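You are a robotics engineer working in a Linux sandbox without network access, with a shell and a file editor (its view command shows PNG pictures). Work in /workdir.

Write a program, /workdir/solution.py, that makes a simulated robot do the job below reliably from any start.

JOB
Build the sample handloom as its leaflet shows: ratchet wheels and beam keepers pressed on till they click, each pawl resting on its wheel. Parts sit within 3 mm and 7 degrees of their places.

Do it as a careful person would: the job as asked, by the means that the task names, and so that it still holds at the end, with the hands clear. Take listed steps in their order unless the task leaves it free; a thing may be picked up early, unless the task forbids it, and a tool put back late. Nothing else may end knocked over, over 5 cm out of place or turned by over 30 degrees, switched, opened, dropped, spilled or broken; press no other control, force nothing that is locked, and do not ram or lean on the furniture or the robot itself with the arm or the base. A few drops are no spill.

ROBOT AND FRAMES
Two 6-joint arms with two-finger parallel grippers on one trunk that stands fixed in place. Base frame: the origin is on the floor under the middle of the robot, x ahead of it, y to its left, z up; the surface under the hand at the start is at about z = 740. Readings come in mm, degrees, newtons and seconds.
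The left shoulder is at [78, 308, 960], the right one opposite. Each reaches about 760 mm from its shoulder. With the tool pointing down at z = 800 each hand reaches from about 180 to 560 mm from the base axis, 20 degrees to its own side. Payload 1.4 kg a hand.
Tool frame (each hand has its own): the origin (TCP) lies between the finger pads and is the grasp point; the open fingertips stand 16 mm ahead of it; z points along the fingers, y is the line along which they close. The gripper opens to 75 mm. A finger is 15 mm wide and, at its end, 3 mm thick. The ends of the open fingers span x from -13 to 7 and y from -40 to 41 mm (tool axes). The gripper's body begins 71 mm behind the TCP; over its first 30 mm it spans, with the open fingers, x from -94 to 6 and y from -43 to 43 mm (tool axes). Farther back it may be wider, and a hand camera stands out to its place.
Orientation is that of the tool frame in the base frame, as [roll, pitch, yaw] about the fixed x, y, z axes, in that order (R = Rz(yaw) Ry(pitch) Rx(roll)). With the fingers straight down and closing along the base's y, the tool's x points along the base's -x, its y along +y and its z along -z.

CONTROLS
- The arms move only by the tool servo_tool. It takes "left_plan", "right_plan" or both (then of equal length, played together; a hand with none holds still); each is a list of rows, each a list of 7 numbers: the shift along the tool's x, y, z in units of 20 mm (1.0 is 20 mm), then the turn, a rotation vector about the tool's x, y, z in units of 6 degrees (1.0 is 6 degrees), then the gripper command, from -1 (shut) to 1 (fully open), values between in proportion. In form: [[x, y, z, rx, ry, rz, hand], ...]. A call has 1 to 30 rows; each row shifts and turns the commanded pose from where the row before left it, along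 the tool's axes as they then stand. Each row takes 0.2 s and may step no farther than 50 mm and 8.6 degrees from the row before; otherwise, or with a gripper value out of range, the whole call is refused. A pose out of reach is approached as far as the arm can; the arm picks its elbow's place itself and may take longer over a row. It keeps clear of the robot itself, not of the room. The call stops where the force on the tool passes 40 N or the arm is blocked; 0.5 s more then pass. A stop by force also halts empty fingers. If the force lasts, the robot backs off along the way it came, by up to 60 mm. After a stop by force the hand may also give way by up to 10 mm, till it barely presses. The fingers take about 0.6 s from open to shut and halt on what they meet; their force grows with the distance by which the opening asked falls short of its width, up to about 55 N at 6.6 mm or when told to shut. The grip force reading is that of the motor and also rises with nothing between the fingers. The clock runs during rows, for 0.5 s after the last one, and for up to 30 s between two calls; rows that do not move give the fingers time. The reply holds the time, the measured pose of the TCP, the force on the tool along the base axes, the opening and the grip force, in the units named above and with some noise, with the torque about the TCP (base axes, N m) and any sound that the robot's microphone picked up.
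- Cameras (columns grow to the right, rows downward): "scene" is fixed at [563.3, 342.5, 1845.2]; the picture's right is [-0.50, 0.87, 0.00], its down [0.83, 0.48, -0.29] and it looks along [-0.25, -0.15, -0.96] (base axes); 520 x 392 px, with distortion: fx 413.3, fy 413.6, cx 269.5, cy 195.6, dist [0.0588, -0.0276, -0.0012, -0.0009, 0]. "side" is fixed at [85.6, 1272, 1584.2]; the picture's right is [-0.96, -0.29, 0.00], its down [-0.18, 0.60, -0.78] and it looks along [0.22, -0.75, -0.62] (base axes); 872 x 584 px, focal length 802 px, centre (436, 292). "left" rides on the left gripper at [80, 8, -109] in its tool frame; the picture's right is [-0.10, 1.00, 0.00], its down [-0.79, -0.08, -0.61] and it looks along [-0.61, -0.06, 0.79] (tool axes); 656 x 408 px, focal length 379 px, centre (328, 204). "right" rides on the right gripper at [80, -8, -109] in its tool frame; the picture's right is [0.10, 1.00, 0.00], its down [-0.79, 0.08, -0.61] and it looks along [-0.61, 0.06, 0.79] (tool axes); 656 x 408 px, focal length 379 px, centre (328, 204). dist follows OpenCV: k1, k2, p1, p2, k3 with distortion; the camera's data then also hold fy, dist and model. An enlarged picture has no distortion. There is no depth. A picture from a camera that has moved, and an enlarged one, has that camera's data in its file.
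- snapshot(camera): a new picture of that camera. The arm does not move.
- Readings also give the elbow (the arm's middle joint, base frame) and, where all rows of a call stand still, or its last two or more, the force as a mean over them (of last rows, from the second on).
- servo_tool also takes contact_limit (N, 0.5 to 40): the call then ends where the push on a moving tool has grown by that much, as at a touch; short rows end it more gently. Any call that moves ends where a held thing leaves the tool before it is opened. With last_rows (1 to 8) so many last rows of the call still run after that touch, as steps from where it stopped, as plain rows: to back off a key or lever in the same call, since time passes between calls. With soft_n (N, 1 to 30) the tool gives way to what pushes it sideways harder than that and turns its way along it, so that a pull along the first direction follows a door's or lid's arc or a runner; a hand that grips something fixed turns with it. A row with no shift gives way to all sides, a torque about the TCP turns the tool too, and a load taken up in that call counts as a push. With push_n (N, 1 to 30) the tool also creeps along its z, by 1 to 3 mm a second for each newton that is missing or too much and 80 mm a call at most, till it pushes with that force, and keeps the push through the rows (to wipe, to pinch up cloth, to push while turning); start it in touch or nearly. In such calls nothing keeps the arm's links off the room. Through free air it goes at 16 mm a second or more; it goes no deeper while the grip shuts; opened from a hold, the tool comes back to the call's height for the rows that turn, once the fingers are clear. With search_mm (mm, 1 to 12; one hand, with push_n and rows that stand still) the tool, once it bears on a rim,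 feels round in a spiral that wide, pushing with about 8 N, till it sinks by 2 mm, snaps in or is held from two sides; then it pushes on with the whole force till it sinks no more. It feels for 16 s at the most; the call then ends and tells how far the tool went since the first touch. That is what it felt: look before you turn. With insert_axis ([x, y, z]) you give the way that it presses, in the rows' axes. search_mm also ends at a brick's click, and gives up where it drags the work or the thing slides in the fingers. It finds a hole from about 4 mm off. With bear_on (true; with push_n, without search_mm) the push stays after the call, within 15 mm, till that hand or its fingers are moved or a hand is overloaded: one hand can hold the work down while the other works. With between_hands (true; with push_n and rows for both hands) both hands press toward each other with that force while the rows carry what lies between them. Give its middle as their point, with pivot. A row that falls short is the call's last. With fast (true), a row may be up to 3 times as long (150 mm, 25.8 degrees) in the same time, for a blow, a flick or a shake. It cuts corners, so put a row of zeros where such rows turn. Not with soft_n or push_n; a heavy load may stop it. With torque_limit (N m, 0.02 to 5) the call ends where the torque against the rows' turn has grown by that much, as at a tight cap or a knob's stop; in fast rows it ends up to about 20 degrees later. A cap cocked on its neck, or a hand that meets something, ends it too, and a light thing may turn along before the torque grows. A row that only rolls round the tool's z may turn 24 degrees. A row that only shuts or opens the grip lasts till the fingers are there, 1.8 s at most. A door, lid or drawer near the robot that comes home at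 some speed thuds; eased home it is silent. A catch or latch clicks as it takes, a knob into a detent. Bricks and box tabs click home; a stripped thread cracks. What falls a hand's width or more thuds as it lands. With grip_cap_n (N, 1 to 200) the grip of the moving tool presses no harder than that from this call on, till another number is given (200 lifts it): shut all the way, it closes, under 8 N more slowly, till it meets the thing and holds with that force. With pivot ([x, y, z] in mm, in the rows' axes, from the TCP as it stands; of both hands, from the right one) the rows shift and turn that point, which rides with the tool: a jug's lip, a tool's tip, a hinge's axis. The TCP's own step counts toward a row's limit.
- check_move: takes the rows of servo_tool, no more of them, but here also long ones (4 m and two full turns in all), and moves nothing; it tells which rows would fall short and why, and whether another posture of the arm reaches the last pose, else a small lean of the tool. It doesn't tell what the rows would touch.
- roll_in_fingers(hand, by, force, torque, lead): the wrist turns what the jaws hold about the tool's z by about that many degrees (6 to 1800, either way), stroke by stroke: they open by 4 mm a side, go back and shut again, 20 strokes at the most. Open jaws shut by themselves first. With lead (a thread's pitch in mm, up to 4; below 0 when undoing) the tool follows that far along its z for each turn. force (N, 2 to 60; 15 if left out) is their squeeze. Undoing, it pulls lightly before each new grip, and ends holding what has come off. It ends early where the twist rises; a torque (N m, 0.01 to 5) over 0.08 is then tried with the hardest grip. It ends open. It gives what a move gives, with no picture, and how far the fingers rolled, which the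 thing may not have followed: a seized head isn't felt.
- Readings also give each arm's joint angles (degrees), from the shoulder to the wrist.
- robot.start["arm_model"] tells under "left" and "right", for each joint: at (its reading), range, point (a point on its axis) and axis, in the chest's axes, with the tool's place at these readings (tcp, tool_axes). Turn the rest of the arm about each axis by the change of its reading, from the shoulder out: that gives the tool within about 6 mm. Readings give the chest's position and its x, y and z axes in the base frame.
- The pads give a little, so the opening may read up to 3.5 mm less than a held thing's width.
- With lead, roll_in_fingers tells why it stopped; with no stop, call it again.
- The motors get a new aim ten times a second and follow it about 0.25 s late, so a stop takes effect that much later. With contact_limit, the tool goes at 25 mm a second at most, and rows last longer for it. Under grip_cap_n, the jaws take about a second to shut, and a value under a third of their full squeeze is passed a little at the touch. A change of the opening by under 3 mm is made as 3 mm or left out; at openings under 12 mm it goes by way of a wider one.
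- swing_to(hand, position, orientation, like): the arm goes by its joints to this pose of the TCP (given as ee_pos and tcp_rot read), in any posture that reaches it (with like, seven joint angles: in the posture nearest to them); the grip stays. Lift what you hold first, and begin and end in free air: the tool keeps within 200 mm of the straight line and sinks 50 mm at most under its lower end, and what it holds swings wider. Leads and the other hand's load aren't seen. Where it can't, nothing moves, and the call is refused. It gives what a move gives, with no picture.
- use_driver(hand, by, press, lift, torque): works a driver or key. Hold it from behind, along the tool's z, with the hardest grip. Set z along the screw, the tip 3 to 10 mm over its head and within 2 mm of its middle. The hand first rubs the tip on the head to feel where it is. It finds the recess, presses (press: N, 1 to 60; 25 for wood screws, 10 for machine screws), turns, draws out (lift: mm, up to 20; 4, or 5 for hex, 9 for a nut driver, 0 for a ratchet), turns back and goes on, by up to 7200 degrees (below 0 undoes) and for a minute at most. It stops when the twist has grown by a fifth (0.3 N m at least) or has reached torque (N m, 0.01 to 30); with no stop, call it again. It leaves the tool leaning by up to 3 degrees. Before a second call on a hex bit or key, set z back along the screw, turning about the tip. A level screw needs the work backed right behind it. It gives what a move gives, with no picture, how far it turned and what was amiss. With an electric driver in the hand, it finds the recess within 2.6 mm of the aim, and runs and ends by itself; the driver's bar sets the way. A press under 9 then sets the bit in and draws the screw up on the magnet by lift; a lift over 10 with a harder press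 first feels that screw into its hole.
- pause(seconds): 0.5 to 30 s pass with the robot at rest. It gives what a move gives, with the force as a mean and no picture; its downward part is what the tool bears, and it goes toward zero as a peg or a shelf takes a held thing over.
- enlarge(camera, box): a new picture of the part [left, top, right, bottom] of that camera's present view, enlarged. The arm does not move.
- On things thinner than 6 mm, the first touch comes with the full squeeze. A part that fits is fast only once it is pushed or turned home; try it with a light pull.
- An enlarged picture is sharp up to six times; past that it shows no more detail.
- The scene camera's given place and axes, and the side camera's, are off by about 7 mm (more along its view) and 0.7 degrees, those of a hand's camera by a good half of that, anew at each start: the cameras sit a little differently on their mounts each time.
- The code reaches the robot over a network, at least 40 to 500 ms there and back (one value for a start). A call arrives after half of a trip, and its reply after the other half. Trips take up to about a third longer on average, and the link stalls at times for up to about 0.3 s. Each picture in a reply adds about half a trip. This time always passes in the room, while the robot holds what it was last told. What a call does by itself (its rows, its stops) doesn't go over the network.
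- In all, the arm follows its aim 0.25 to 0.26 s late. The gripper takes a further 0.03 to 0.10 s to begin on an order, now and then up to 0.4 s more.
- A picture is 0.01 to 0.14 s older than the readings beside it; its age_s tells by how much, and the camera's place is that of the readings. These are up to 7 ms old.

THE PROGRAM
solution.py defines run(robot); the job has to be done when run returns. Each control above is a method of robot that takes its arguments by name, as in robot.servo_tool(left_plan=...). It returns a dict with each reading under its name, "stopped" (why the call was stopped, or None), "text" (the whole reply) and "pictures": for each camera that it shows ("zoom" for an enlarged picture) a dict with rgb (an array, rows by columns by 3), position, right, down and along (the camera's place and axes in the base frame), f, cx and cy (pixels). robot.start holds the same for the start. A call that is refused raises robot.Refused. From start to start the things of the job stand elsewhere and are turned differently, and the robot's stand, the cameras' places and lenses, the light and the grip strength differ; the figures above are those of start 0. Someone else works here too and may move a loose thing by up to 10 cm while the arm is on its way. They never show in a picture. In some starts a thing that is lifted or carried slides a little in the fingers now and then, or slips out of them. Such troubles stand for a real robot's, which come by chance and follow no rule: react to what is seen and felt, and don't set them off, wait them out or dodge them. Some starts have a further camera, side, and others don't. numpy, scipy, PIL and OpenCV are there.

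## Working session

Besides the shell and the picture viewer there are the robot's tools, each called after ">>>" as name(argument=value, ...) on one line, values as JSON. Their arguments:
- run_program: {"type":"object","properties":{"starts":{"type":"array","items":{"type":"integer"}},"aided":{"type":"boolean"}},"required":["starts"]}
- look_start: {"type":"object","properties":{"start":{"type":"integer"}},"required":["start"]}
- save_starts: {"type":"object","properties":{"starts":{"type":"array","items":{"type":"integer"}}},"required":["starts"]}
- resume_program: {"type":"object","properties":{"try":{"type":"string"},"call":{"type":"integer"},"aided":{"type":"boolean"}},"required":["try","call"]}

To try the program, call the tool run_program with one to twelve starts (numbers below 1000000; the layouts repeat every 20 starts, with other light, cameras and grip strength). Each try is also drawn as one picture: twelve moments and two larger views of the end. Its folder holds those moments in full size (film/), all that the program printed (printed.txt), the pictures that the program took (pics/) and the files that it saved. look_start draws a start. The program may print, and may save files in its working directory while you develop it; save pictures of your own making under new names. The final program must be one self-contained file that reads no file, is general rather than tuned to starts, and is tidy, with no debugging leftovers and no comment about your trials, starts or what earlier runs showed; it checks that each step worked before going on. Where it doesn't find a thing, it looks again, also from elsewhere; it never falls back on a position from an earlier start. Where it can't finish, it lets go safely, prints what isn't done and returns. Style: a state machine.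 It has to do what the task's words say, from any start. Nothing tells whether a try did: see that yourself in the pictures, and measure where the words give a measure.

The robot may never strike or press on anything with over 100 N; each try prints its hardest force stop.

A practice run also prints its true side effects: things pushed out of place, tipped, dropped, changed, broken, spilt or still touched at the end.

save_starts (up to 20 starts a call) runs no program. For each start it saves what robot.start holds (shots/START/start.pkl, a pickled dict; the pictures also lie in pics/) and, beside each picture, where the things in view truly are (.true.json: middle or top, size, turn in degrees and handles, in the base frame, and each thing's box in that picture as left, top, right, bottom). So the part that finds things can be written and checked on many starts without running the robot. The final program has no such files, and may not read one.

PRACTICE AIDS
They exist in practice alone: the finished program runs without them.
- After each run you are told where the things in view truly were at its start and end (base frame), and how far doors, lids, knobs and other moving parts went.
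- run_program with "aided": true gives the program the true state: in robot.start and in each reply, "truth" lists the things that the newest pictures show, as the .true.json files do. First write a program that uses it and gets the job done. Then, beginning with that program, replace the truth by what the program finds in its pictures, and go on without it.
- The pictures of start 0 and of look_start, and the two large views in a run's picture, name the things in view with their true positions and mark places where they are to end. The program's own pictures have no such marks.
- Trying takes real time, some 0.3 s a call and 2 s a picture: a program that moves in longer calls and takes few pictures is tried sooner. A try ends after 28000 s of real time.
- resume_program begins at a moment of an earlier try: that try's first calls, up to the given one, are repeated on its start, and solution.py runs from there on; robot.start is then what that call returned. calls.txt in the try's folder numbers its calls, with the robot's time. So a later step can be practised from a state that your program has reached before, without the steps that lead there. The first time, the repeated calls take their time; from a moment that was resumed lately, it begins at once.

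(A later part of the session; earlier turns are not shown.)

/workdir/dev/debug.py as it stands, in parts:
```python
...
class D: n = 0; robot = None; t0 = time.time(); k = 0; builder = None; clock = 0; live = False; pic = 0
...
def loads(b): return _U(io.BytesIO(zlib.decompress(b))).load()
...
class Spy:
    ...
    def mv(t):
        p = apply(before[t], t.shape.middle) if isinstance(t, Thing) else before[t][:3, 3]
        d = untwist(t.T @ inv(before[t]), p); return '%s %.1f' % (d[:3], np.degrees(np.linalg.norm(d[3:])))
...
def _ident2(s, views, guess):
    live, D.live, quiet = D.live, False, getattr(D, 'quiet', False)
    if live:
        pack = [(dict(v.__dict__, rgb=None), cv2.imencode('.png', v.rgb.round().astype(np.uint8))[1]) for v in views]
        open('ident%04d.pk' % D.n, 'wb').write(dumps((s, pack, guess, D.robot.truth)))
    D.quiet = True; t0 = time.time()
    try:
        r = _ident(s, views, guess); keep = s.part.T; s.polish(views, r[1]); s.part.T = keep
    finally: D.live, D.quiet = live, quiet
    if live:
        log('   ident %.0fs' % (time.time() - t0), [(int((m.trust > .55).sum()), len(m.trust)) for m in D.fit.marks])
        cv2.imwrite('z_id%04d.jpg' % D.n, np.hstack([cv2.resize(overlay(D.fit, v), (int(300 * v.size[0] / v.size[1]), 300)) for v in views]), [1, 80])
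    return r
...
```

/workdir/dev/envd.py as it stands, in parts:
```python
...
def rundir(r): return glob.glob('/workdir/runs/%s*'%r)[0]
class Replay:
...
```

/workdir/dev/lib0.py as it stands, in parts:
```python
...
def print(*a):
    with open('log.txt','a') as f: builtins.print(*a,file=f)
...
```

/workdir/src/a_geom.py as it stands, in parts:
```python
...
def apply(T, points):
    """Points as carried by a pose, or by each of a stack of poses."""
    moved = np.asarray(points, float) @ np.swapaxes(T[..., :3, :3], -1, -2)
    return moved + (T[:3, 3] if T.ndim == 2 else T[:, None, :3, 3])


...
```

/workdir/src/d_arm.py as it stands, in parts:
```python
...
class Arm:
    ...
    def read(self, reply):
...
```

```bash
cd /workdir && awk '$1>=1048 && $1<=1124' runs/046_start25/log.txt | grep -v " fit " | sed -E 's/ +/ /g; s/tilt \[[^]]*\]//' | cut -c1-110 | awk 'NR<=62'; grep -h TEXT runs/046_start25/log.txt runs/046_start30/log.txt runs/046_start33/log.txt | cut -c1-60 | tr '\n' ';'
```

```text
1049 measure shift [ 0.4 0.1 -0. ] at [ 4.2 1.9 32.4]  F [ 2.8 -4.4 -0.8] 
1052 hover [-1 -1] at [ 4.4 -0.8 26.3]  F [-0.4 -0.1 -0.2] 
1053 L at [ 3.9 2. 24.1]  F [-0.9 -0. 3.2] 
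1054 L at [ 2.6 0.9 21.9]  F [-0.3 0.7 2. ] 
1055 L at [ 3.7 -1. 18.3]  F [ 0.2 -0.4 -0.6] 
1056 L at [ 3.9 -0.5 16.8]  F [0.5 0.4 0.4] 
1057 L at [ 3.4 0.2 15.9]  F [ 0.5 -1.1 3.2] 
1058 B4 at [ 2.9 -0.3 15.7]  F [0.4 0.9 2. ] 
1059 B4 at [ 2.9 -0.3 15.7]  F [-0.3 0.5 2.9] 
1060 B4[-0.6 -0. ] at [ 2.1 -0.7 15.7]  F [0.3 1.1 2.7] 
1061 B4[-1.2 -0. ] at [-0.6 -1.1 14.9]  F [ 2.4 -1.3 1.8] 
1062 B4[-1.8 -0. ] at [-1.9 -2. 12.4]  F [0.5 4.2 0. ] 
1063 B4[-2.4 -0. ] at [-1.8 -2.3 11.3]  F [ 2.1 -0.9 2.3] 
1064 B5[-0.8 -0. ] at [-1.9 -2.4 11.3]  F [-0.2 5.2 4.4] 
1065 B5[-0.8 -0. ] at [-1. -3. 4.7]  F [-2.8 5.4 -1.3] 
1066 B8 at [-0.9 -3.5 0.1]  F [-0.9 0.6 2.3] 
1067 L at [-0.4 -2.5 -0.1]  F [-1.1 0.4 1. ] 
1068 L at [-0.1 -2.3 -0.3]  F [-1.1 -1.9 5.3] 
1069 B8 at [-1.2 -3.3 -0.2]  F [0.5 1.7 7.9] 
1070 B8 at [-1.3 -3.4 -0.1]  F [0.2 0.5 6.5] 
1070 ATTEMPT keeper True
1071 B2 at [-1. -3. 0.2]  F [-0. 0.6 1.2] 
1071 == release keeper clock 1922 real 2338
1073 == press keeper clock 1925 real 2340
1080 C3 tip [-1. 0. -0.7] open 0.0 F [0.9 0. 4.1] off 5 1.1 False
1081 C5 tip [-0.6 0. -0.9] open 0.0 F [ 0.8 -0.6 5.5] off 9 1.7 False
1082 C7 tip [-1.2 -0.4 -1.1] open 0.0 F [-0.4 1.2 8. ] off 12 2.2 False
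1083 C9 tip [ 0.1 0.1 -1.2] open 0.0 F [ 0.4 -2.9 10. ] off 16 2.8 False
1084 C11 tip [ 0.2 0.2 -1.4] open 0.0 F [ 0.1 -3.9 12.2] off 20 3.3 False
1085 C13 tip [-0.3 -0.1 -1.4] open 0.0 F [-1.3 1. 13.3] off 23 3.8 False
1086 C15 tip [ 0.1 0. -1.5] open 0.0 F [-2. 1.3 15.6] off 27 4.7 False
1087 C17 tip [-1.6 -0.6 -1.7] open 0.0 F [ 0.8 1. 18.8] off 30 5.3 False
1088 C19 tip [-1.4 -0.7 -1.8] open 0.0 F [-0.9 4.3 18.4] off 34 5.8 False
1089 C21 tip [-0.9 -0.6 -1.7] open 0.0 F [-0.1 -0.2 21.5] off 37 6.6 False
1090 C23 tip [-1.3 -0.8 -1.9] open 0.0 F [ 2.2 -2. 22.3] off 41 7.1 False
1091 C25 tip [-0.9 -2.6 -3. ] open 0.0 F [ 1.4 0.3 25.7] off 42 7.4 False
1092 C27 tip [-0.1 -3.5 -4.8] open 0.0 F [ 0.4 2.1 26.3] off 45 7.8 False
1093 C21 tip [-0.2 -0.3 -1.9] open 0.0 F [-0.7 -0.8 22.8] off 40 6.5 False
1094 C15 tip [-0.1 0. -1.5] open 0.0 F [-2.8 3.1 16.1] off 27 4.9 False
1095 C9 tip [-0.4 0.3 -1.4] open 0.0 F [-0.4 0.2 10.2] off 16 3.1 False
1096 C3 tip [ 0.1 0.4 -1. ] open 0.0 F [0.8 0.4 4.6] off 6 1.4 False
1097 C0 tip [ 0.6 0.5 -0.5] open 0.0 F [-0.2 1.2 0.2] off 1 0.7 False
1106 C3 tip [-1.1 1. -0.7] open 0.0 F [-0.9 1.2 4.4] off 6 0.9 False
1107 C5 tip [-1.4 0.5 -0.9] open 0.0 F [ 1.2 -0.3 4.6] off 9 1.5 False
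1108 C7 tip [-0.9 0.7 -1. ] open 0.0 F [ 0.8 -0.6 6.4] off 13 2.0 False
1109 C9 tip [-0.5 0.8 -1.1] open 0.0 F [ 1.1 -3.7 8.1] off 17 2.7 False
1110 C11 tip [-1.6 0.3 -1.4] open 0.0 F [ 1.3 -0.9 10.9] off 20 3.2 False
1111 C13 tip [-1.8 0.2 -1.5] open 0.0 F [ 0.2 1.6 13.2] off 23 3.8 False
1112 C15 tip [-1.2 0.5 -1.7] open 0.0 F [-1. 1.1 16.9] off 27 4.5 False
1113 C17 tip [-0.6 0.8 -1.7] open 0.0 F [-0.6 -0. 16.5] off 31 5.0 False
1114 C19 tip [-1.5 0.2 -1.9] open 0.0 F [ 0.6 -0.7 18.7] off 34 5.6 False
1115 C21 tip [-1.2 0.3 -2. ] open 0.0 F [-0.5 0.3 20.2] off 38 6.3 False
1116 C23 tip [-1.4 0. -2.1] open 0.0 F [ 0.6 1.4 21.4] off 41 6.8 False
1117 C25 tip [-1.2 -1.2 -2.7] open 0.0 F [ 0.2 1.3 24.8] off 43 7.2 False
1118 C27 tip [-0.9 -2. -3.9] open 0.0 F [ 0.3 0.5 25.5] off 46 7.6 False
1119 C21 tip [-0.5 0.5 -2.1] open 0.0 F [-1.3 -1.1 21.5] off 39 6.2 False
1120 C15 tip [-1.6 0.6 -1.5] open 0.0 F [-2.1 2.5 15.4] off 28 4.6 False
1121 C9 tip [-0.3 1. -1.3] open 0.0 F [ 1.3 -4.6 8.1] off 17 2.9 False
1122 C3 tip [-0.4 1.1 -0.8] open 0.0 F [ 1. -1.7 2.8] off 6 1.1 False
1123 C0 tip [-0.3 1. -0.4] open 0.0 F [-1.4 3.8 -0.4] off 1 0.4 False
1124 SETBACK the keeper does not click
1124 == recover keeper clock 1981 real 2390
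828    TEXT ['heard: snap'] {'stopped': None, 'heard': 'snap;1015    TEXT ['heard: snap'] {'stopped': None, 'heard': 'sna;721    TEXT ['heard: snap'] {'stopped': None, 'heard': 'snap;847    TEXT ['heard: snap'] {'stopped': None, 'heard': 'snap;711    TEXT ['heard: snap'] {'stopped': None, 'heard': 'snap;844    TEXT ['heard: snap'] {'stopped': None, 'heard': 'snap;930    TEXT ['heard: snap'] {'stopped': None, 'heard': 'snap;992    TEXT ['heard: snap'] {'stopped': None, 'heard': 'snap;1083    TEXT ['heard: snap'] {'stopped': None, 'heard': 'sna;1177    TEXT ['heard: snap'] {'stopped': None, 'heard': 'sna;
```

```bash
cd /workdir && awk '$1>=1200 && $1<=1240' runs/046_start30/log.txt | grep -v " fit " | sed -E 's/ +/ /g; s/tilt \[[^]]*\]//; s/F \[.*//' | tr '\n' ';' | cut -c1-1300; echo; echo; awk '$1>=903 && $1<=932 || $1>=968 && $1<=993|| $1>=1060 && $1<=1084 || $1>=1152 && $1<=1178' runs/046_start33/log.txt | grep -v " fit " | sed -E 's/ +/ /g; s/tilt \[[^]]*\]//; s/F \[.*//; s/open 0.0//' | tr '\n' ';' | cut -c1-2800; cat dev/fv.py | head -20; grep -n "keeper" runs/046_start25/log.txt | grep -E "fit" | head -12 | cut -c1-60
```

```text
1200 B4[-0.7 -0. ] at [ 1.7 0.1 16.3]  ;1201 B4[-1.3 -0. ] at [ 1.6 0.3 16.2]  ;1202 B4[-2. -0.] at [-0.1 0.4 15.7]  ;1203 B4[-2.7 -0. ] at [-0.3 0.5 15.5]  ;1204 B4[-3.3 -0. ] at [-3.1 0.3 14.6]  ;1205 B4[-4. -0.] at [-3.1 0.2 13.6]  ;1206 B4[-4.7 -0. ] at [-2.9 0.1 12.8]  ;1207 B5[-0.8 -0. ] at [-2.2 -0.7 12. ]  ;1208 B5[-0.8 -0. ] at [-2.2 -3. 8. ]  ;1209 B8 at [-1.9 -3.8 2.9]  ;1210 L at [-1.1 -2.6 1. ]  ;1211 L at [-0. -2.1 0.6]  ;1212 B8 at [-1.3 -3. 0.2]  ;1213 B8 at [-2.3 -3.1 -0.1]  ;1213 ATTEMPT keeper True;1214 B2 at [-1.1 -2.8 0.7]  ;1214 == release keeper clock 2456 real 2146;1216 == press keeper clock 2460 real 2148;1223 C3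 tip [ 0.2 -0.6 -1.4] open 0.0 ;1224 C5 tip [-0.3 -0.7 -1.5] open 0.0 ;1225 C7 tip [ 0.1 -0.6 -1.8] open 0.0 ;1226 C9 tip [-0.7 -0.7 -2.1] open 0.0 ;1227 C11 tip [-0.5 -0.7 -2.3] open 0.0 ;1228 C13 tip [-0.5 -0.7 -2.6] open 0.0 ;1229 C15 tip [-0.6 -0.6 -2.5] open 0.0 ;1230 C17 tip [-0.5 -0.7 -2.7] open 0.0 ;1231 C19 tip [-0.5 -0.7 -2.9] open 0.0 ;1232 C21 tip [-0.7 -0.7 -3. ] open 0.0 ;1233 C23 tip [-1.5 -1.6 -3.6] open 0.0 ;1234 C25 tip [-0. -2.4 -4.8] open 0.0 ;1235 C27 tip [ 0.4 -3.8 -5.9] open 0.0 ;1236 C21 tip [-0.4 -1.4 -4.4] open 0.0 ;1237 C15 tip [-0.2 -0.4 -2.6] open 0.0 ;1238 C9 tip [ 0.5 -0.5 -2.1] open 0.0 ;1239 C3 tip [ 0.9 -0.2 -1.6]


903 B4[-2.3 -0. ] at [-0.4 -0.3 14.6]  ;904 B4[-3.1 -0. ] at [-0.5 -0.7 11.6]  ;905 B5[-0.8 -0. ] at [-0.1 -0.8 11.5]  ;906 B5[-0.8 -0. ] at [-0.1 -3.6 3.9]  ;907 B8 at [-0.4 -1.1 1.2]  ;908 L at [1.1 0.1 1.6]  ;909 B8 at [ 0.7 -0.2 1.3]  ;910 B8 at [ 0.8 -0.3 1.3]  ;910 ATTEMPT keeper True;911 B2 at [ 1.2 -0.1 1.6]  ;911 == release keeper clock 1544 real 1476;913 == press keeper clock 1547 real 1478;923 C3 tip [0.9 2.3 0.6]  ;924 C5 tip [0.8 1.8 0.6]  ;925 C7 tip [0.6 2.1 0.3]  ;926 C9 tip [0.2 2.1 0.2]  ;927 C11 tip [-0.7 2.1 0.3]  ;928 C13 tip [-0.3 2. 0.1]  ;929 C15 tip [ 0.4 2. -0.3]  ;930 TEXT ['heard: snap'] {'stopped': None, 'heard': 'snap'};930 C17 tip [ 0.1 2.4 -1. ]  ;931 C11 tip [ 0.1 2.3 -0.7]  ;932 C5 tip [ 0.6 2.1 -0.4]  ;968 L at [-3. 0.8 5.2]  ;969 L at [-3.1 0.2 2.4]  ;970 L at [-3. 0.2 0.3]  ;971 L at [-3. -0. -1.6]  ;972 B8 at [-2.8 -1. -2.5]  ;973 B8 at [-3.1 -1.4 -2.8]  ;974 B8 at [-3. -1.3 -2.9]  ;974 ATTEMPT keeper True;975 B2 at [-3.5 -1.1 -1.9]  ;975 == release keeper clock 1637 real 1549;977 == press keeper clock 1640 real 1550;985 C3 tip [-0.3 1.4 -0.6]  ;986 C5 tip [-0.3 1.3 -0.8]  ;987 C7 tip [-0.4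 1.3 -1. ]  ;988 C9 tip [-0.5 1.3 -1.5]  ;989 C11 tip [-0.8 1.4 -1.5]  ;990 C13 tip [-0.3 1. -1.7]  ;991 C15 tip [-0.5 1.1 -1.8]  ;992 TEXT ['heard: snap'] {'stopped': None, 'heard': 'snap'};992 C17 tip [-0.8 1.4 -2.9]  ;993 C11 tip [-0.2 1.2 -2.5]  ;1060 B5[-0.8 -0. ] at [-1. 0.4 9.7]  ;1061 B5[-0.8 -0. ] at [-0.6 -0.8 1.1]  ;1062 B8 at [ 0.6 -0.7 0. ]  ;1063 B8 at [ 1. -0.6 -0.1]  ;1064 B8 at [ 1. -0.6 0. ]  ;1064 ATTEMPT keeper True;1065 B2 at [ 1.1 -0.1 0.8]  ;1065 == release keeper clock 1798 real 1670;1067 == press keeper clock 1802 real 1672;1077 C3 tip [ 1.2 -0.8 0.2]  ;1078 C5 tip [ 1.7 -0.9 -0.1]  ;1079 C7 tip [ 0.6 -0.8 -0.3]  ;1080 C9 tip [ 0.7 -0.9 -0.6]  ;1081 C11 tip [-0.5 -0.8 -0.9]  ;1082 C13 tip [ 0.3 -1.1 -1.1]  ;1083 TEXT ['heard: snap'] {'stopped': None, 'heard': 'snap'};1083 C15 tip [-0.5 -1.5 -2.5]  ;1084 C9 tip [ 0.6 -0.7 -1.6]  ;1152 B5[0.8 0. ] at [ 2.5 3.8 10.5]  ;1153 B5[0.8 0. ] at [3.9 2.2 1. ]  ;1154 B8 at [ 3.2 2.2 -0. ]  ;1155 B8 at [ 2.3 1.5 -0.5]  ;1156 B8 at [ 1.8 1.3 -0. ]  ;1156 ATTEMPT keeper True;1157 B2 at [0.4 1.4 1.8]  ;1157 == release keeper clock 1953 real 1786;1159 == press keeper clock 1957 real 1789;1169 C3 tip [ 0. 0.7 -0.1]  ;1170 C5 tip [ 0.2 0.2 -0.1]  ;1171 C7 tip [ 0.1 0.2 -0.5]  ;1172 C9 tip [ 0.2 -0.1 -1. ]  ;1173 C11 tip [ 0.1 -0.4 -1.4]  ;1174 C13 tip [ 0.2 -0.9 -1.9]  ;1175 C15 tip [-0.2 -1.1 -2.2]  ;1176 C17 tip [ 0. -1.6 -2.7]  ;1177 TEXT ['heard: snap'] {'stopped': None, 'heard': 'snap'};1177 C19 tip [-0.5 -3.4 -3.1]  ;1178 C13 tip [-0.1 -2.7 -2.6]  ;
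# fv.py RUN COLS WIDTH callnumbers... : fit overlays, hand pictures turned upright
import sys,glob,cv2,numpy as np,os
d=glob.glob('/workdir/runs/%s*'%sys.argv[1])[0]; cols,w=int(sys.argv[2]),int(sys.argv[3]); ims=[]
for n in sys.argv[4:]:
    f=sorted(glob.glob(d+'/f*_%s.jpg'%n))[-1]; im=cv2.imread(f)
    if im.shape[1]==656: im=im[::-1,::-1]
    im=cv2.resize(im,(w,w*im.shape[0]//im.shape[1]),interpolation=cv2.INTER_AREA if w<im.shape[1] else cv2.INTER_CUBIC); cv2.putText(im,n,(3,16),0,.6,(0,255,255),2); ims.append(im)
H=max(i.shape[0] for i in ims); ims=[np.pad(i,((0,H-i.shape[0]),(0,0),(0,0))) for i in ims]
while len(ims)%cols: ims.append(np.zeros_like(ims[0]))
cv2.imwrite('/workdir/v/a.png',np.vstack([np.hstack(ims[i:i+cols]) for i in range(0,len(ims),cols)]))
3:5    fit 1 sc 167 cam [ 0.  0. -0.] 0.0 | fittings tray 0.
4:5    fit 2 sc 51 cam [ 0.  0. -0.] 0.0 | fittings tray 0.3
5:5    fit 3 sc 45 cam [ 0.  0. -0.] 0.0 | fittings tray 0.3
6:5    fit 4 sc 90 cam [ 0.  0. -0.] 0.0 | fittings tray 0.6
115:57    fit 35 sc 358 cam [0. 0. 0.] 0.0 | fittings tray 0
955:1027    fit 119 sc 73 cam [ 2.   3.4 -3.8] 0.6 | keeper 
956:1033    fit 120 sc 79 cam [ 0.3 -0.3  1.2] 0.2 | keeper 
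959:1042    fit 121 sc 67 cam [ 1.  -0.4  0.1] 0.2 | fitting
963:1044    fit 122 sc 185 cam [ 0.4 -1.8 -0.8] 0.2 | base 0
965:1049    fit 123 sc 604 cam [-0.2 -2.2  0.3] 0.6 | base 0
990:1076    fit 124 sc 194 cam [-0.5 -2.8  0. ] 0.4 | base 0
1009:1101    fit 125 sc 182 cam [-0.3 -2.2 -0.1] 0.4 | base 
```

```bash
cd /workdir && f() { awk -v a=$2 -v b=$3 '$1>=a && $1<=b' runs/046_start$1/log.txt | grep -E "EXAMINE|SETBACK|ident " | sed -E "s/ +/ /g; s/array//g; s/[(),']//g; s/\.[0-9]\]/]/g; s/\.[0-9]? / /g" | cut -c1-110 | head -$4; echo; }; f 25 1124 1257 5; f 30 860 1130 16; f 30 1266 1400 3;  f 27 553 704 6; f 27 856 910 6; cat dev/zv.py | head -12
```

```text
1124 SETBACK the keeper does not click
1142 ident 11s [64 118 90 140 64 141]
1142 EXAMINE 0.27 from [321 531 784 ] to [302 519 792] up [-0.82 0.51 0.24]
1144 EXAMINE 0.00 from [188 400 753] to [188 400 753] up [0.88 0 0.47]
1174 ident 6s [35 104 91 136 91 136]

860 SETBACK the keeper is not where it was
884 ident 8s [38 68 73 127 81 127]
884 EXAMINE 0.56 from [ 231 -160 783] to [ 230 -182  773] up [0.02 -0.49 0.87]
912 ident 8s [42 93 30 140 34 141]
912 EXAMINE 0.29 from [477 489 784 ] to [476 492 788 ] up [0.21 0.33 0.92]
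923 ident 8s [25 82 51 142 46 140]
923 EXAMINE 0.29 from [260 98 753] to [269 93 758] up [-0.03 0.83 0.56]
926 EXAMINE 0.00 from [242  491 784 ] to [242  491 784 ] up [0 0 1]
933 ident 10s [33 90 63 135 40 139]
933 EXAMINE 0.35 from [ 500  -184 757 ] to [ 478 -176 762] up [-0 0.18 0.96]
969 ident 10s [24 77 130 140 132 141]
969 EXAMINE 0.70 from [ 211 -203 757 ] to [ 225 -181 770] up [-0 -0.03 1]
974 SETBACK the keeper is not where it was
997 ident 10s [35 72 69 127 82 124]
997 EXAMINE 0.47 from [ 232 -159 783] to [ 225  -180 776] up [0.03 0 0.86]
1010 ident 10s [28 79 117 137 124 137]

1266 SETBACK the keeper does not click
1281 EXAMINE 0.00 from [250 354  828 ] to [250 354  828 ] up [0 0 1]
1308 ident 9s [45 94 34 138 16 141]

553 SETBACK the rail is not in its place
569 ident 9s [116 136 53 142 7 138]
569 EXAMINE 0.29 from [395 154 762 ] to [361 147 770] up [0.03 -0.01 1]
577 ident 10s [105 140 21 145 24 141]
577 EXAMINE 0.26 from [367 149 762 ] to [363 141 816] up [-0.27 -0.93 -0.26]
603 ident 7s [96 141 54 139 72 129]

856 ident 11s [41 138 83 141 55 119]
856 EXAMINE 0.30 from [364 -9 745] to [363 10 746] up [-0 -0.55 0.83]
856 SETBACK the rail is not to be found
873 ident 11s [126 137 74 141 2 141]
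873 EXAMINE 0.46 from [396  152 762 ] to [394 159 768] up [-0.03 -0.24 0.97]
881 ident 11s [70 141 57 144 79 144]

# zv.py RUN COLS WIDTH [glob] : montage of z_*.jpg
import sys,glob,cv2,numpy as np,os
d=glob.glob('/workdir/runs/%s*'%sys.argv[1])[0]; cols,w=int(sys.argv[2]),int(sys.argv[3]); ims=[]
for f in sorted(glob.glob(d+'/z_%s.jpg'%(sys.argv[4] if len(sys.argv)>4 else '*'))):
    im=cv2.imread(f)
    if 'scene' not in f: im=im[::-1,::-1]
    im=cv2.resize(im,(w,w*im.shape[0]//im.shape[1]),interpolation=cv2.INTER_AREA); cv2.putText(im,os.path.basename(f)[2:-4],(3,16),0,.6,(0,255,255),2); ims.append(im)
H=max(i.shape[0] for i in ims); ims=[np.pad(i,((0,H-i.shape[0]),(0,0),(0,0))) for i in ims]
while len(ims)%cols: ims.append(np.zeros_like(ims[0]))
cv2.imwrite('/workdir/v/a.png',np.vstack([np.hstack(ims[i:i+cols]) for i in range(0,len(ims),cols)]))
```

```bash
cd /workdir && cat > dev/mv.py <<'E'
# mv.py COLS WIDTH start:glob ... (files of the last run given in env R) -> v/a.png
import sys,glob,cv2,numpy as np,os
R=os.environ.get('R'); cols,w=int(sys.argv[1]),int(sys.argv[2]); ims=[]
for a in sys.argv[3:]:
    s,g=a.split(':'); g='f*_%s.jpg'%g if g.isdigit() else 'z_id%04d.jpg'%int(g[1:]) if g[0]=='i' else g
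    f=sorted(glob.glob('/workdir/runs/%s_start%s/%s'%(R,s,g)))[-1]; im=cv2.imread(f)
    if im.shape[1]==656: im=im[::-1,::-1]
    im=cv2.resize(im,(w,w*im.shape[0]//im.shape[1]),interpolation=cv2.INTER_AREA); cv2.putText(im,a,(3,16),0,.6,(0,255,255),2); ims.append(im)
H=max(i.shape[0] for i in ims); ims=[np.pad(i,((0,H-i.shape[0]),(0,0),(0,0))) for i in ims]
while len(ims)%cols: ims.append(np.zeros_like(ims[0]))
cv2.imwrite('/workdir/v/a.png',np.vstack([np.hstack(ims[i:i+cols]) for i in range(0,len(ims),cols)]))
E
R=046 python3 dev/mv.py 2 800 25:i1142 30:i884 30:i969 30:i1010 27:i569 27:i577 27:i873 27:i881; awk '$1>=853 && $1<=860 || $1>=969 && $1<=975' runs/046_start30/log.txt | grep -E "fit|==" | cut -c1-150;  awk '$1>=1124 && $1<=1136' runs/046_start25/log.txt | cut -c1-170
```

```text
854    fit 127 sc 361 cam [ 1.4 -1.2  0.1] 0.2 | wheel 0.83/83 [ 0.4 -1.4  1.2] 0.6 | fittings tray 1.00/40 [-0.  -0.4  0. ] 0.2 | base 0.89/131  | pl
854 == choose wheel clock 1474 real 1400
854 == plan keeper clock 1474 real 1400
854 == spot keeper clock 1474 real 1401
860    fit 128 sc 31 cam [1.1 3.2 0.8] 0.1 | keeper 0.57/74 [-0.8 -2.1 -0. ] 1.2 | fittings tray 0.44/162 [-0.4 -2.6  0. ] 0.4 0.2s
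860 == recover keeper clock 1496 real 1411
969 == plan keeper clock 1788 real 1649
969 == spot keeper clock 1788 real 1652
974    fit 157 sc 57 cam [ 0.1  3.2 -1.9] 0.4 | keeper 0.37/67 [ 1.5 -0.9  0.3] 3.0 | fittings tray 0.81/162 [ 2.1 -1.6  0. ] 0.5 | base 0.82/34  0.2s
974 == recover keeper clock 1815 real 1662
1124    SETBACK the keeper does not click
1124 == recover keeper clock 1981 real 2390
1128 == search keeper clock 1986 real 2392
1131    fit 126 sc 182 cam [0. 0. 0.] 0.0 | fittings tray 0.88/267 [ 0.9 -1.6  0. ] 0.0 | shuttle 0.73/143 [ 0.9 -1.6  0. ] 0.0 | pawl 0.94/62  | pawl 0.98/64  | keeper 0
1132    fit 127 sc 455 cam [0. 0. 0.] 0.0 | base 0.93/240 [ 0.9 -1.7  0. ] 0.2 | cloth beam 0.88/153 [ 0.6 -1.8 -0. ] 0.2 | warp beam 0.84/231  | wheel 0.84/19  | wheel 0
1133    fit 128 sc 116 cam [0. 0. 0.] 0.0 | frame tray 0.72/265 [ 0.  -2.6  0. ] 0.1 | heddle 0.86/151 [-0.1 -2.6  0. ] 0.1 0.1s
1134    GUESSES (array([304.7, 399.1, 755. ]), ['0.65 [321.7 531.7 784. ]'])
```

View /workdir/v/a.png

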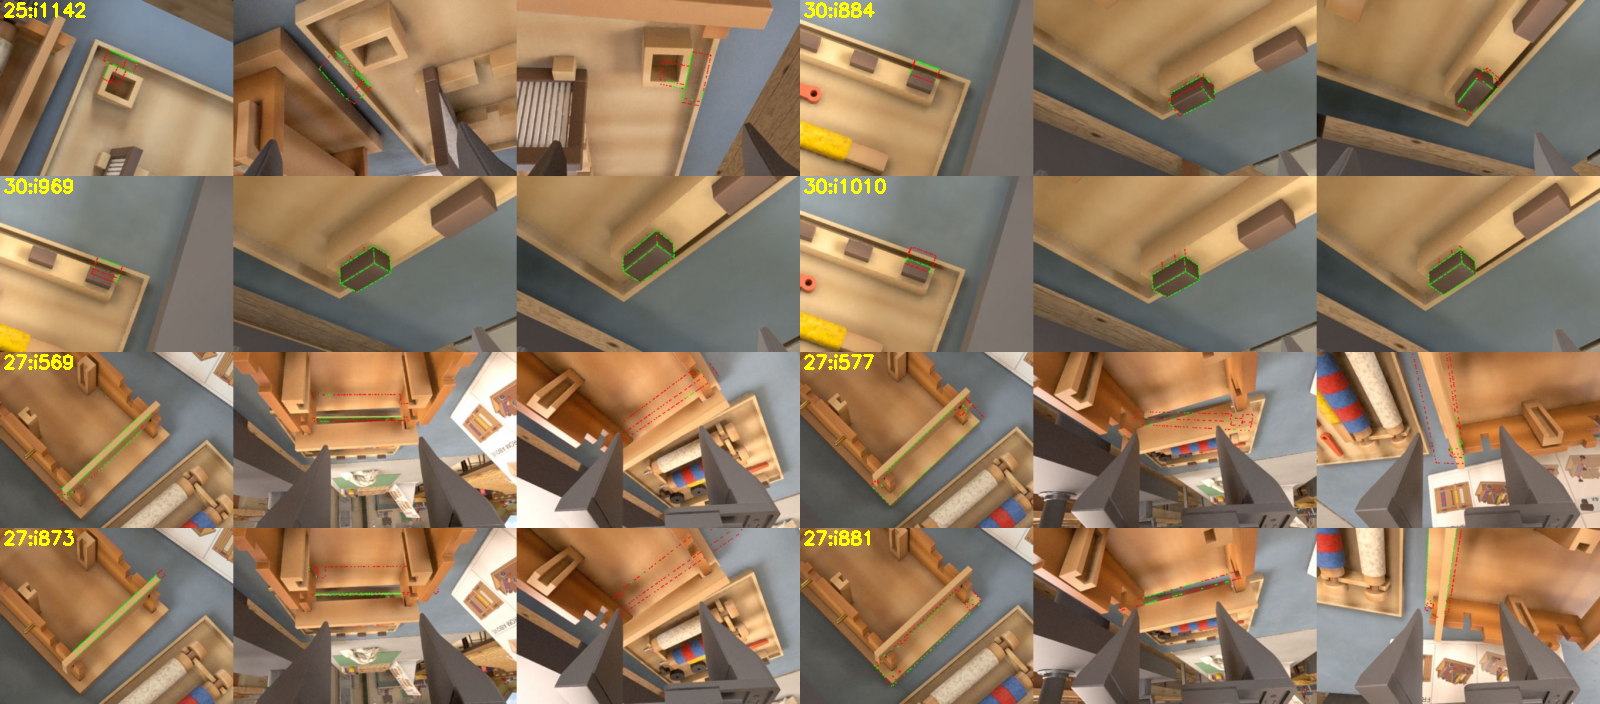

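```bash
cd /workdir && R=046 python3 dev/mv.py 3 520 30:860 30:974 30:732 28:48 28:148 28:158 33:723 25:713 24:1024; awk '$1>=495 && $1<=553' runs/046_start27/log.txt | sed -E 's/ +/ /g; s/tilt \[[^]]*\]//; s/F \[[^ ]* ?[^ ]+ [^ ]+ /F/' | grep -E "measure|B8|B4 at|L at|ATT|fit" | cut -c1-100 | tail -24
```

```text
500 B4 at [-0.9 -6.1 20.5]  F
501 L at [-1.7 -2.4 19. ]  F-0.5] 
502 L at [-1.1 -0.7 16.6]  F
503 L at [-3.2 -0.2 13.8]  F-0.1] 
504 L at [-1.5 -0.8 10.2]  F-0.4] 
505 L at [-0.5 -1.4 9.2]  F
506 B8 at [-1. -2.3 8.4]  F
507 B8 at [-1. -2.4 8.3]  F
513 B8 at [-0.2 -3.7 8.3]  F
514 B8 at [-0.5 -3.4 8.5]  F
523 B8 at [-5.4 -3.2 8.2]  F
524 B8 at [-4.9 -3.5 8.2]  F
534 B8 at [ 4.5 -4.8 4.1]  F
535 L at [ 3.1 -3.5 4.8]  F
536 B8 at [ 3.8 -4.7 2.8]  F
537 B8 at [ 4.2 -4.2 0.4]  F
538 B8 at [ 4.7 -4.4 -2.1]  F
539 L at [ 3.6 -2.1 -1.4]  F
540 B8 at [ 4. -1.9 -2.4]  F
541 B8 at [ 4.2 -2.1 -2.5]  F] 
542 B8 at [ 4.2 -2. -2.5]  F
542 ATTEMPT rail True
548 fit 86 sc 398 cam [-0. 3.7 2.3] 0.4 | rail 0.42/449 [-3.6 -1.4 2.1] 1.3 | fittings tray 0.73/316
553 fit 87 sc 306 cam [ 4.8 2.5 -2.1] 0.9 | rail 0.47/326 [6.4 8.3 0.4] 0.5 | fittings tray 0.49/253
```

View /workdir/v/a.png

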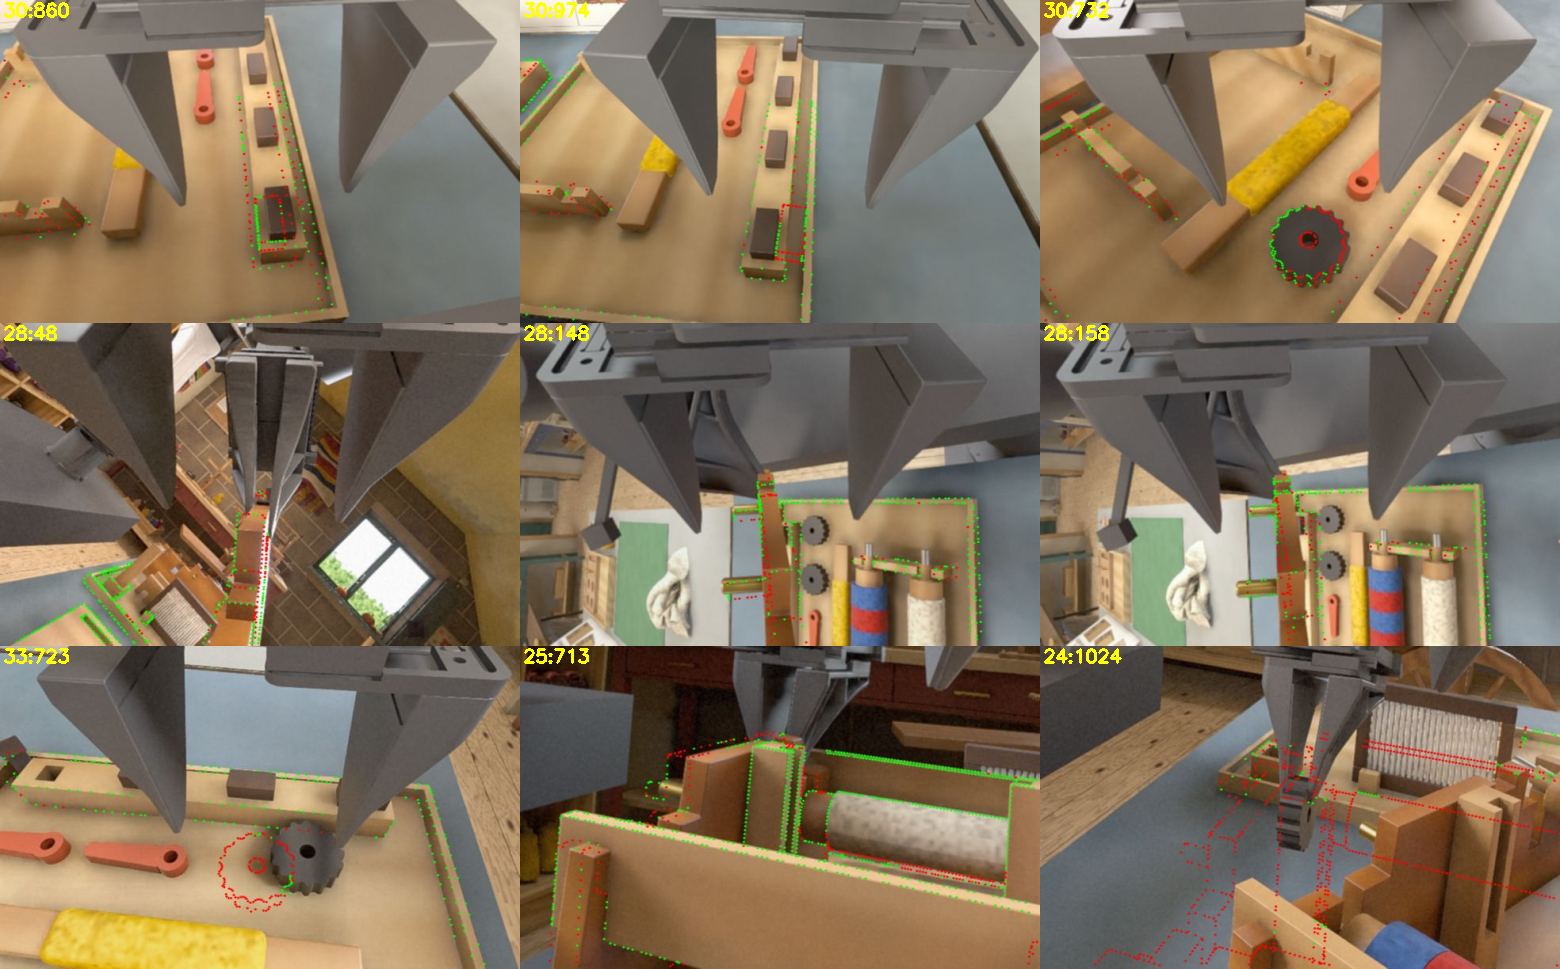

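```bash
cd /workdir && ls runs/046_start27/f*_{48,49,54}?.jpg | xargs -n1 basename | tr '\n' ' '; R=046 python3 dev/mv.py 3 520 27:487 27:488 27:489 27:546 27:547 27:548; awk '$1>=483 && $1<=500' runs/046_start27/log.txt | sed -E 's/ +/ /g; s/F \[.*//' | cut -c1-100 | head -8; awk '$1>=540 && $1<=544' runs/046_start27/log.txt | sed -E 's/ +/ /g' | cut -c1-100;  awk '$1<=34' runs/046_start30/log.txt | grep fit | sed -E 's/ +/ /g; s/\[[^]]*\] [0-9.]+ \|/|/2g' | grep -v "left arm\|right arm" | cut -c1-150 | tail -16
```

```text
f0085_487.jpg f0085_488.jpg f0085_489.jpg f0086_546.jpg f0086_547.jpg f0086_548.jpg 483 B0 at [ 0.1 -13.7 28.1] tilt [ -0.1 -12.6 -0.1] 
484 L at [ -2.9 -14.6 44. ] tilt [ -0.1 -12. -0. ] 
489 fit 85 sc 398 cam [ 1.1 -1.1 0.6] 0.7 | fittings tray 0.75/316 [-0.1 0.1 0. ] 0.0 | base 0.71/34
489 measure shift [ 0.6 -0. -0.2] at [-2.1 -0.3 47. ] tilt [ 1.4 12.6 -0.2] 
490 hover [ 1 -1] at [-3.1 0.3 46.3] tilt [ 0.4 12.2 -0.2] 
491 L at [-2.6 0.7 43.2] tilt [ 0.5 12.1 -0.2] 
492 L at [-3.3 1. 41.3] tilt [ 0.6 12.1 -0.2] 
493 L at [-4.5 -0.7 36.8] tilt [ 0.4 12.2 -0.2] 
540 B8 at [ 4. -1.9 -2.4] tilt [ 0.1 0.1 -0.1] F [-0.2 1.4 7.1] 
541 B8 at [ 4.2 -2.1 -2.5] tilt [ 0.1 0.1 -0.1] F [-0.3 0.1 7. ] 
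542 B8 at [ 4.2 -2. -2.5] tilt [ 0.1 0.1 -0.1] F [-1.3 -1.6 8.1] 
542 ATTEMPT rail True
543 B2 at [ 3.9 -1.3 -1.4] tilt [ 0.1 -0. 0. ] F [-1.5 -2.2 1.6] 
543 == release rail clock 858 real 841
5 fit 13 sc 41 cam [ 0. -0. 0.] 0.0 | leaflet 1.00/123 [-0.9 -2.7 15.7] 2.4 0.0s
5 fit 14 sc 42 cam [ 0. -0. 0.] 0.0 | leaflet 1.00/123 [-4.9 1.9 15.6] 0.7 0.0s
5 fit 15 sc 10 cam [ 0. -0. 0.] 0.0 | leaflet 0.39/87 [ 5.8 -2.4 -1.9] 0.4 0.0s
5 fit 16 sc 42 cam [ 0. -0. 0.] 0.0 | leaflet 1.00/123 [-4.9 1.9 15.6] 0.7 0.0s
8 fit 17 sc 831 cam [19.5 5.1 -4.5] 1.3 | fittings tray 0.82/682 | base 0.99/736 | frame tray 0.79/755 | leaflet 0.94/206 | trunk 0.82/360 1.8s
10 fit 19 sc 150 cam [-0. 4.6 3.8] 4.5 | fittings tray 1.00/11 | base 0.84/141 | frame tray 0.87/149 | plain side 0.77/146 | pinned side 0.90/145 0.5s
12 fit 21 sc 133 cam [ 2.1 -4.9 2.2] 0.8 | base 1.00/34 | frame tray 0.83/144 | plain side 0.98/150 | pinned side 0.92/146 0.5s
14 fit 23 sc 216 cam [-0.6 -0.6 -1. ] 0.6 | fittings tray 0.76/90 | base 0.95/153 | frame tray 0.71/147 | cloth beam 0.75/57 | warp beam 0.69/62 | pla
16 fit 25 sc 192 cam [ 0.5 -0.1 -3.5] 0.8 | fittings tray 0.56/153 | base 0.92/152 | frame tray 0.88/150 | cloth beam 0.78/134 | warp beam 0.77/147 | 
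18 fit 27 sc 136 cam [ 2.5 -0.1 -1. ] 0.2 | base 0.83/149 | frame tray 0.89/153 | plain side 0.67/84 | pinned side 0.62/149 0.3s
20 fit 29 sc 223 cam [-0.3 -1.2 -0.2] 0.2 | fittings tray 0.78/151 | base 0.86/155 | frame tray 0.70/149 | cloth beam 0.85/78 | warp beam 0.77/61 | pl
23 fit 31 sc 178 cam [-10.2 6.7 -2.3] 1.2 | fittings tray 0.89/148 | base 0.79/145 | frame tray 0.91/97 | cloth beam 0.78/144 | warp beam 0.91/110 0.4
25 fit 33 sc 93 cam [ 2.1 -0.5 -0.5] 0.3 | base 0.90/145 | frame tray 0.94/125 | pinned side 0.77/39 0.6s
27 fit 35 sc 192 cam [-1.1 -0.2 0.8] 0.4 | fittings tray 0.74/151 | base 0.80/146 | frame tray 0.92/90 | cloth beam 0.77/157 | warp beam 0.86/148 | pi
29 fit 37 sc 220 cam [ 0.7 -1.6 -0.3] 0.3 | fittings tray 0.84/149 | base 0.89/156 | frame tray 0.87/154 | cloth beam 0.84/151 | warp beam 0.90/147 | 
33 fit 38 sc 65 cam [-0.7 0.6 -0.3] 0.3 | plain side 0.80/157 | frame tray 0.38/160 [ 0.7 -0.4 0. ] 0.2 0.5sls: cannot access 'runs/046_start27/f*_49?.jpg': No such file or directory
```

View /workdir/v/a.png

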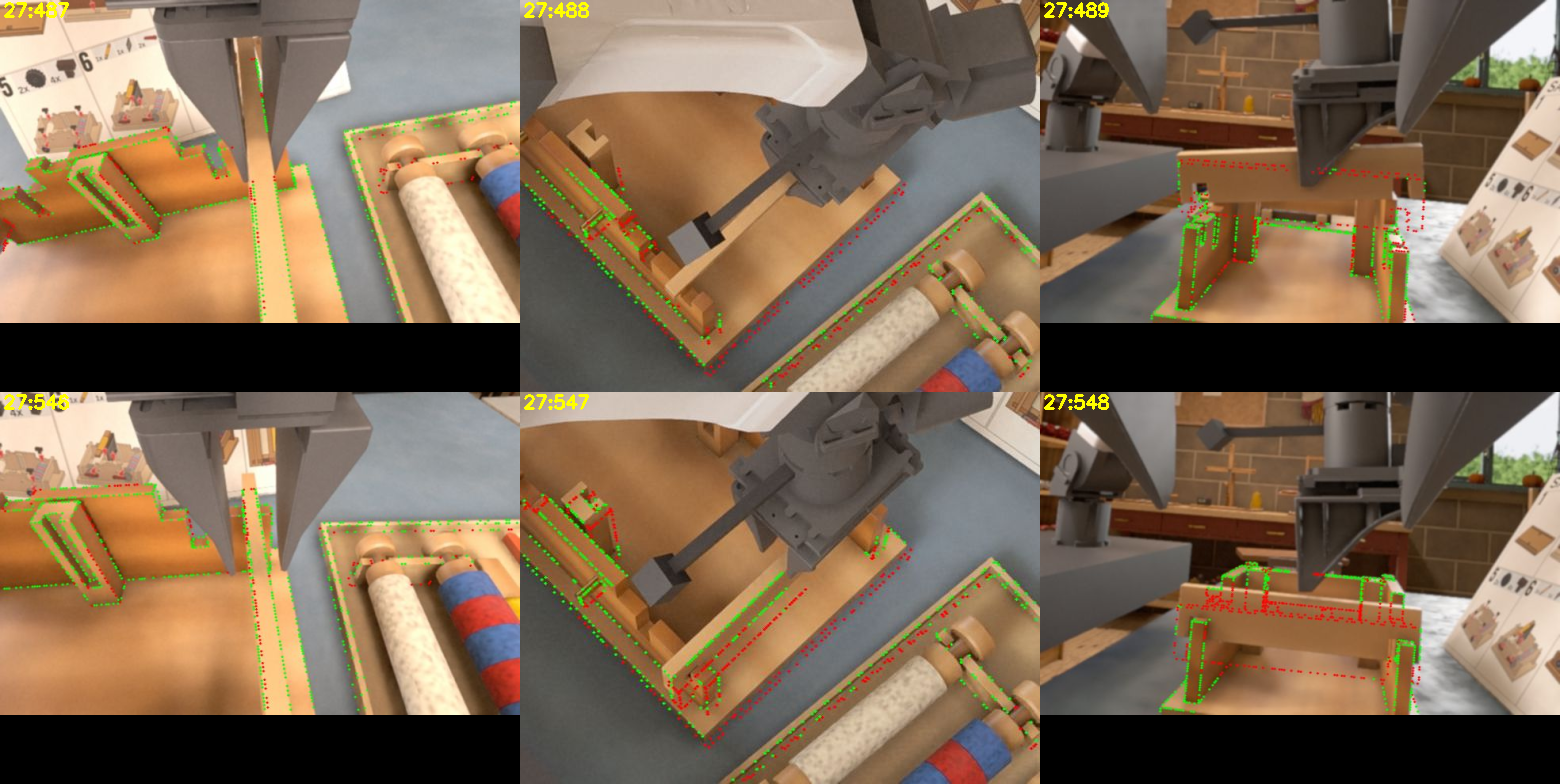

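```bash
cd /workdir && cat > dev/drift.py <<'E'
exec(open('/workdir/dev/envd.py').read())
for st in sys.argv[2:]:
    run='%s_start%s'%(sys.argv[1],st); D.robot=Replay(run); fs=sorted(glob.glob(rundir(run)+'/state*_choose.pk')+glob.glob(rundir(run)+'/state*_search.pk')); T0=None; out=[]
    for f in fs:
        w=loads(open(f,'rb').read())[0].world
        Ts=[apply(t.T,t.shape.middle)[:2] for t in w.holders]
        if T0 is None: T0=Ts
        out.append('%s%s '%(f.split('state')[-1][:4].lstrip('0'),f[-9])+' '.join('%d,%d'%tuple((a-b).round()) for a,b in zip(Ts,T0)))
    print(st,[t.name[:4] for t in w.holders],'|'.join(out))
E
python3 dev/drift.py 046 27 30 33 24; awk '$1>=412 && $1<=446' runs/046_start27/log.txt | grep -E "fit|==|EXAM|SETB" | sed -E 's/ +/ /g' | cut -c1-140
```

```text
27 ['fitt', 'base', 'fram'] 28c 0,0 0,0 0,0|135c 2,3 0,0 0,0|192c 0,5 0,0 2,-1|273c 1,5 0,0 1,0|358c 0,5 0,0 2,0|414c 0,4 0,1 1,1|428s 0,4 2,-2 3,-1|557s 0,0 0,0 3,-7|708s -6,-7 3,-2 4,-3|860s -1,-3 0,-3 4,1
30 ['fitt', 'base', 'fram'] 30c 0,0 0,0 0,0|144c 2,4 0,0 0,0|199c 1,4 1,0 0,0|268c 2,3 0,0 1,0|349c -1,4 1,0 2,0|439c 0,4 0,0 0,0|513c 1,4 0,0 3,-1|566c 2,3 0,0 1,0|624c 1,4 1,0 0,-1|728c 0,3 1,0 1,0|736s -1,3 1,-1 1,0|854c 0,3 1,0 3,-4|864s 0,0 1,0 3,-4|978s -2,1 -2,-1 0,-3|1132s -4,0 -2,0 -1,-3|1270s -5,3 1,0 1,-1
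33 ['fitt', 'base', 'fram'] 28c 0,0 0,0 0,0|89c 0,1 0,0 1,0|163c 1,1 1,0 0,0|205c 0,-2 0,0 2,0|274c 1,0 1,0 1,1|372c 1,-2 1,-1 0,-1|489c 0,-1 1,-1 1,-1|543c 1,-2 1,-1 0,0|601c 0,1 1,0 0,-1|719c 2,1 2,0 1,0|727s 2,1 2,0 1,0|851c -1,1 3,0 2,0|937c -1,-1 3,-1 0,0|998c 1,1 3,0 0,2|1090c 0,0 2,-1 0,0|1098s 0,0 2,-1 0,0|1188c -1,1 2,-1 1,-1|1265c -1,0 3,-1 1,0|1342c -2,1 3,-2 2,0|1530c 1,-4 3,-2 3,1|1601c 1,0 3,-2 1,0
24 ['fitt', 'base', 'fram'] 30c 0,0 0,0 0,0|96c 0,4 0,0 0,0|166c 1,4 0,0 1,0|239c 1,3 0,0 0,0|313c 0,4 0,0 1,1|374c 0,4 1,-1 0,0|432c 0,4 1,0 2,1|485c 1,4 1,0 0,0|540c 0,4 1,0 0,-1
414 fit 70 sc 451 cam [-0. -1.2 0.8] 0.6 | rail 0.83/446 [1.3 0.7 0.1] 0.4 | base 0.93/143 [0.4 0.1 0. ] 0.1 | frame tray 0.86/305 | plain s
414 == choose rail clock 667 real 672
414 == plan rail clock 667 real 672
414 == spot rail clock 667 real 673
419 fit 71 sc 139 cam [-6.4 3.7 1.7] 1.3 | rail 0.95/163 [ 1.2 -1.7 0.1] 1.0 | base 0.61/158 [ 1.6 -0. 0. ] 0.1 | frame tray 0.43/158 | plai
421 fit 72 sc 156 cam [-3.9 2.2 1.7] 0.4 | rail 0.90/163 [ 1. 1.4 -0. ] 0.4 | base 0.79/159 [ 0.6 -2.4 0. ] 0.1 | frame tray 0.59/160 | plai
423 fit 73 sc 162 cam [-0.6 0.4 3.8] 0.5 | rail 0.93/162 [1.6 1. 0.1] 0.7 | base 0.78/160 [-0.1 -0.5 0. ] 0.1 | frame tray 0.57/160 | plain 
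424 SETBACK the hand does not get to the rail
424 == recover rail clock 689 real 685
428 == search rail clock 694 real 687
430 fit 74 sc 330 cam [-0. -0. 0.] 0.0 | fittings tray 0.83/265 [ 0.1 -3.8 0. ] 0.1 | cloth beam 0.78/176 [ 0.2 -3.8 0. ] 0.1 | warp beam 0.
431 fit 75 sc 243 cam [-0. -0. 0.] 0.0 | base 0.70/255 [-2.2 2.6 0. ] 0.1 | plain side 0.94/237 [-2.2 2.4 -0. ] 0.1 | pinned side 0.77/260 |
432 fit 76 sc 132 cam [-0. -0. 0.] 0.0 | frame tray 0.79/257 [-3.4 0.1 0. ] 0.2 | rail 0.52/152 [-3.3 0.1 0. ] 0.2 | heddle 0.83/190 0.2s
437 fit 77 sc 161 cam [-11.4 3.9 -3.3] 0.8 | fittings tray 0.79/53 [-0.6 -0.2 0. ] 0.0 | base 0.79/118 [ 2.1 -1.4 0. ] 0.1 | frame tray 0.78
440 fit 78 sc 141 cam [-6.4 -1.2 5.7] 0.5 | base 0.91/163 [ 1.2 -0.8 0. ] 0.1 | frame tray 0.57/161 [1.3 0.9 0. ] 0.1 | plain side 0.92/118 
441 EXAMINE ('0.87', 'from', array([329.4, 570.7, 745.5]), 'to', array([330.3, 560. , 750.6]), 'up', [0.0, 0.02, 1.0])
441 == plan rail clock 712 real 711
441 == spot rail clock 712 real 711
444 fit 79 sc 157 cam [-7. 2.4 3.6] 1.0 | rail 0.96/158 [ 2.4 -0.1 0.2] 0.4 | base 0.69/158 [ 0.9 -0.9 0. ] 0.3 | frame tray 0.61/158 | plai
```

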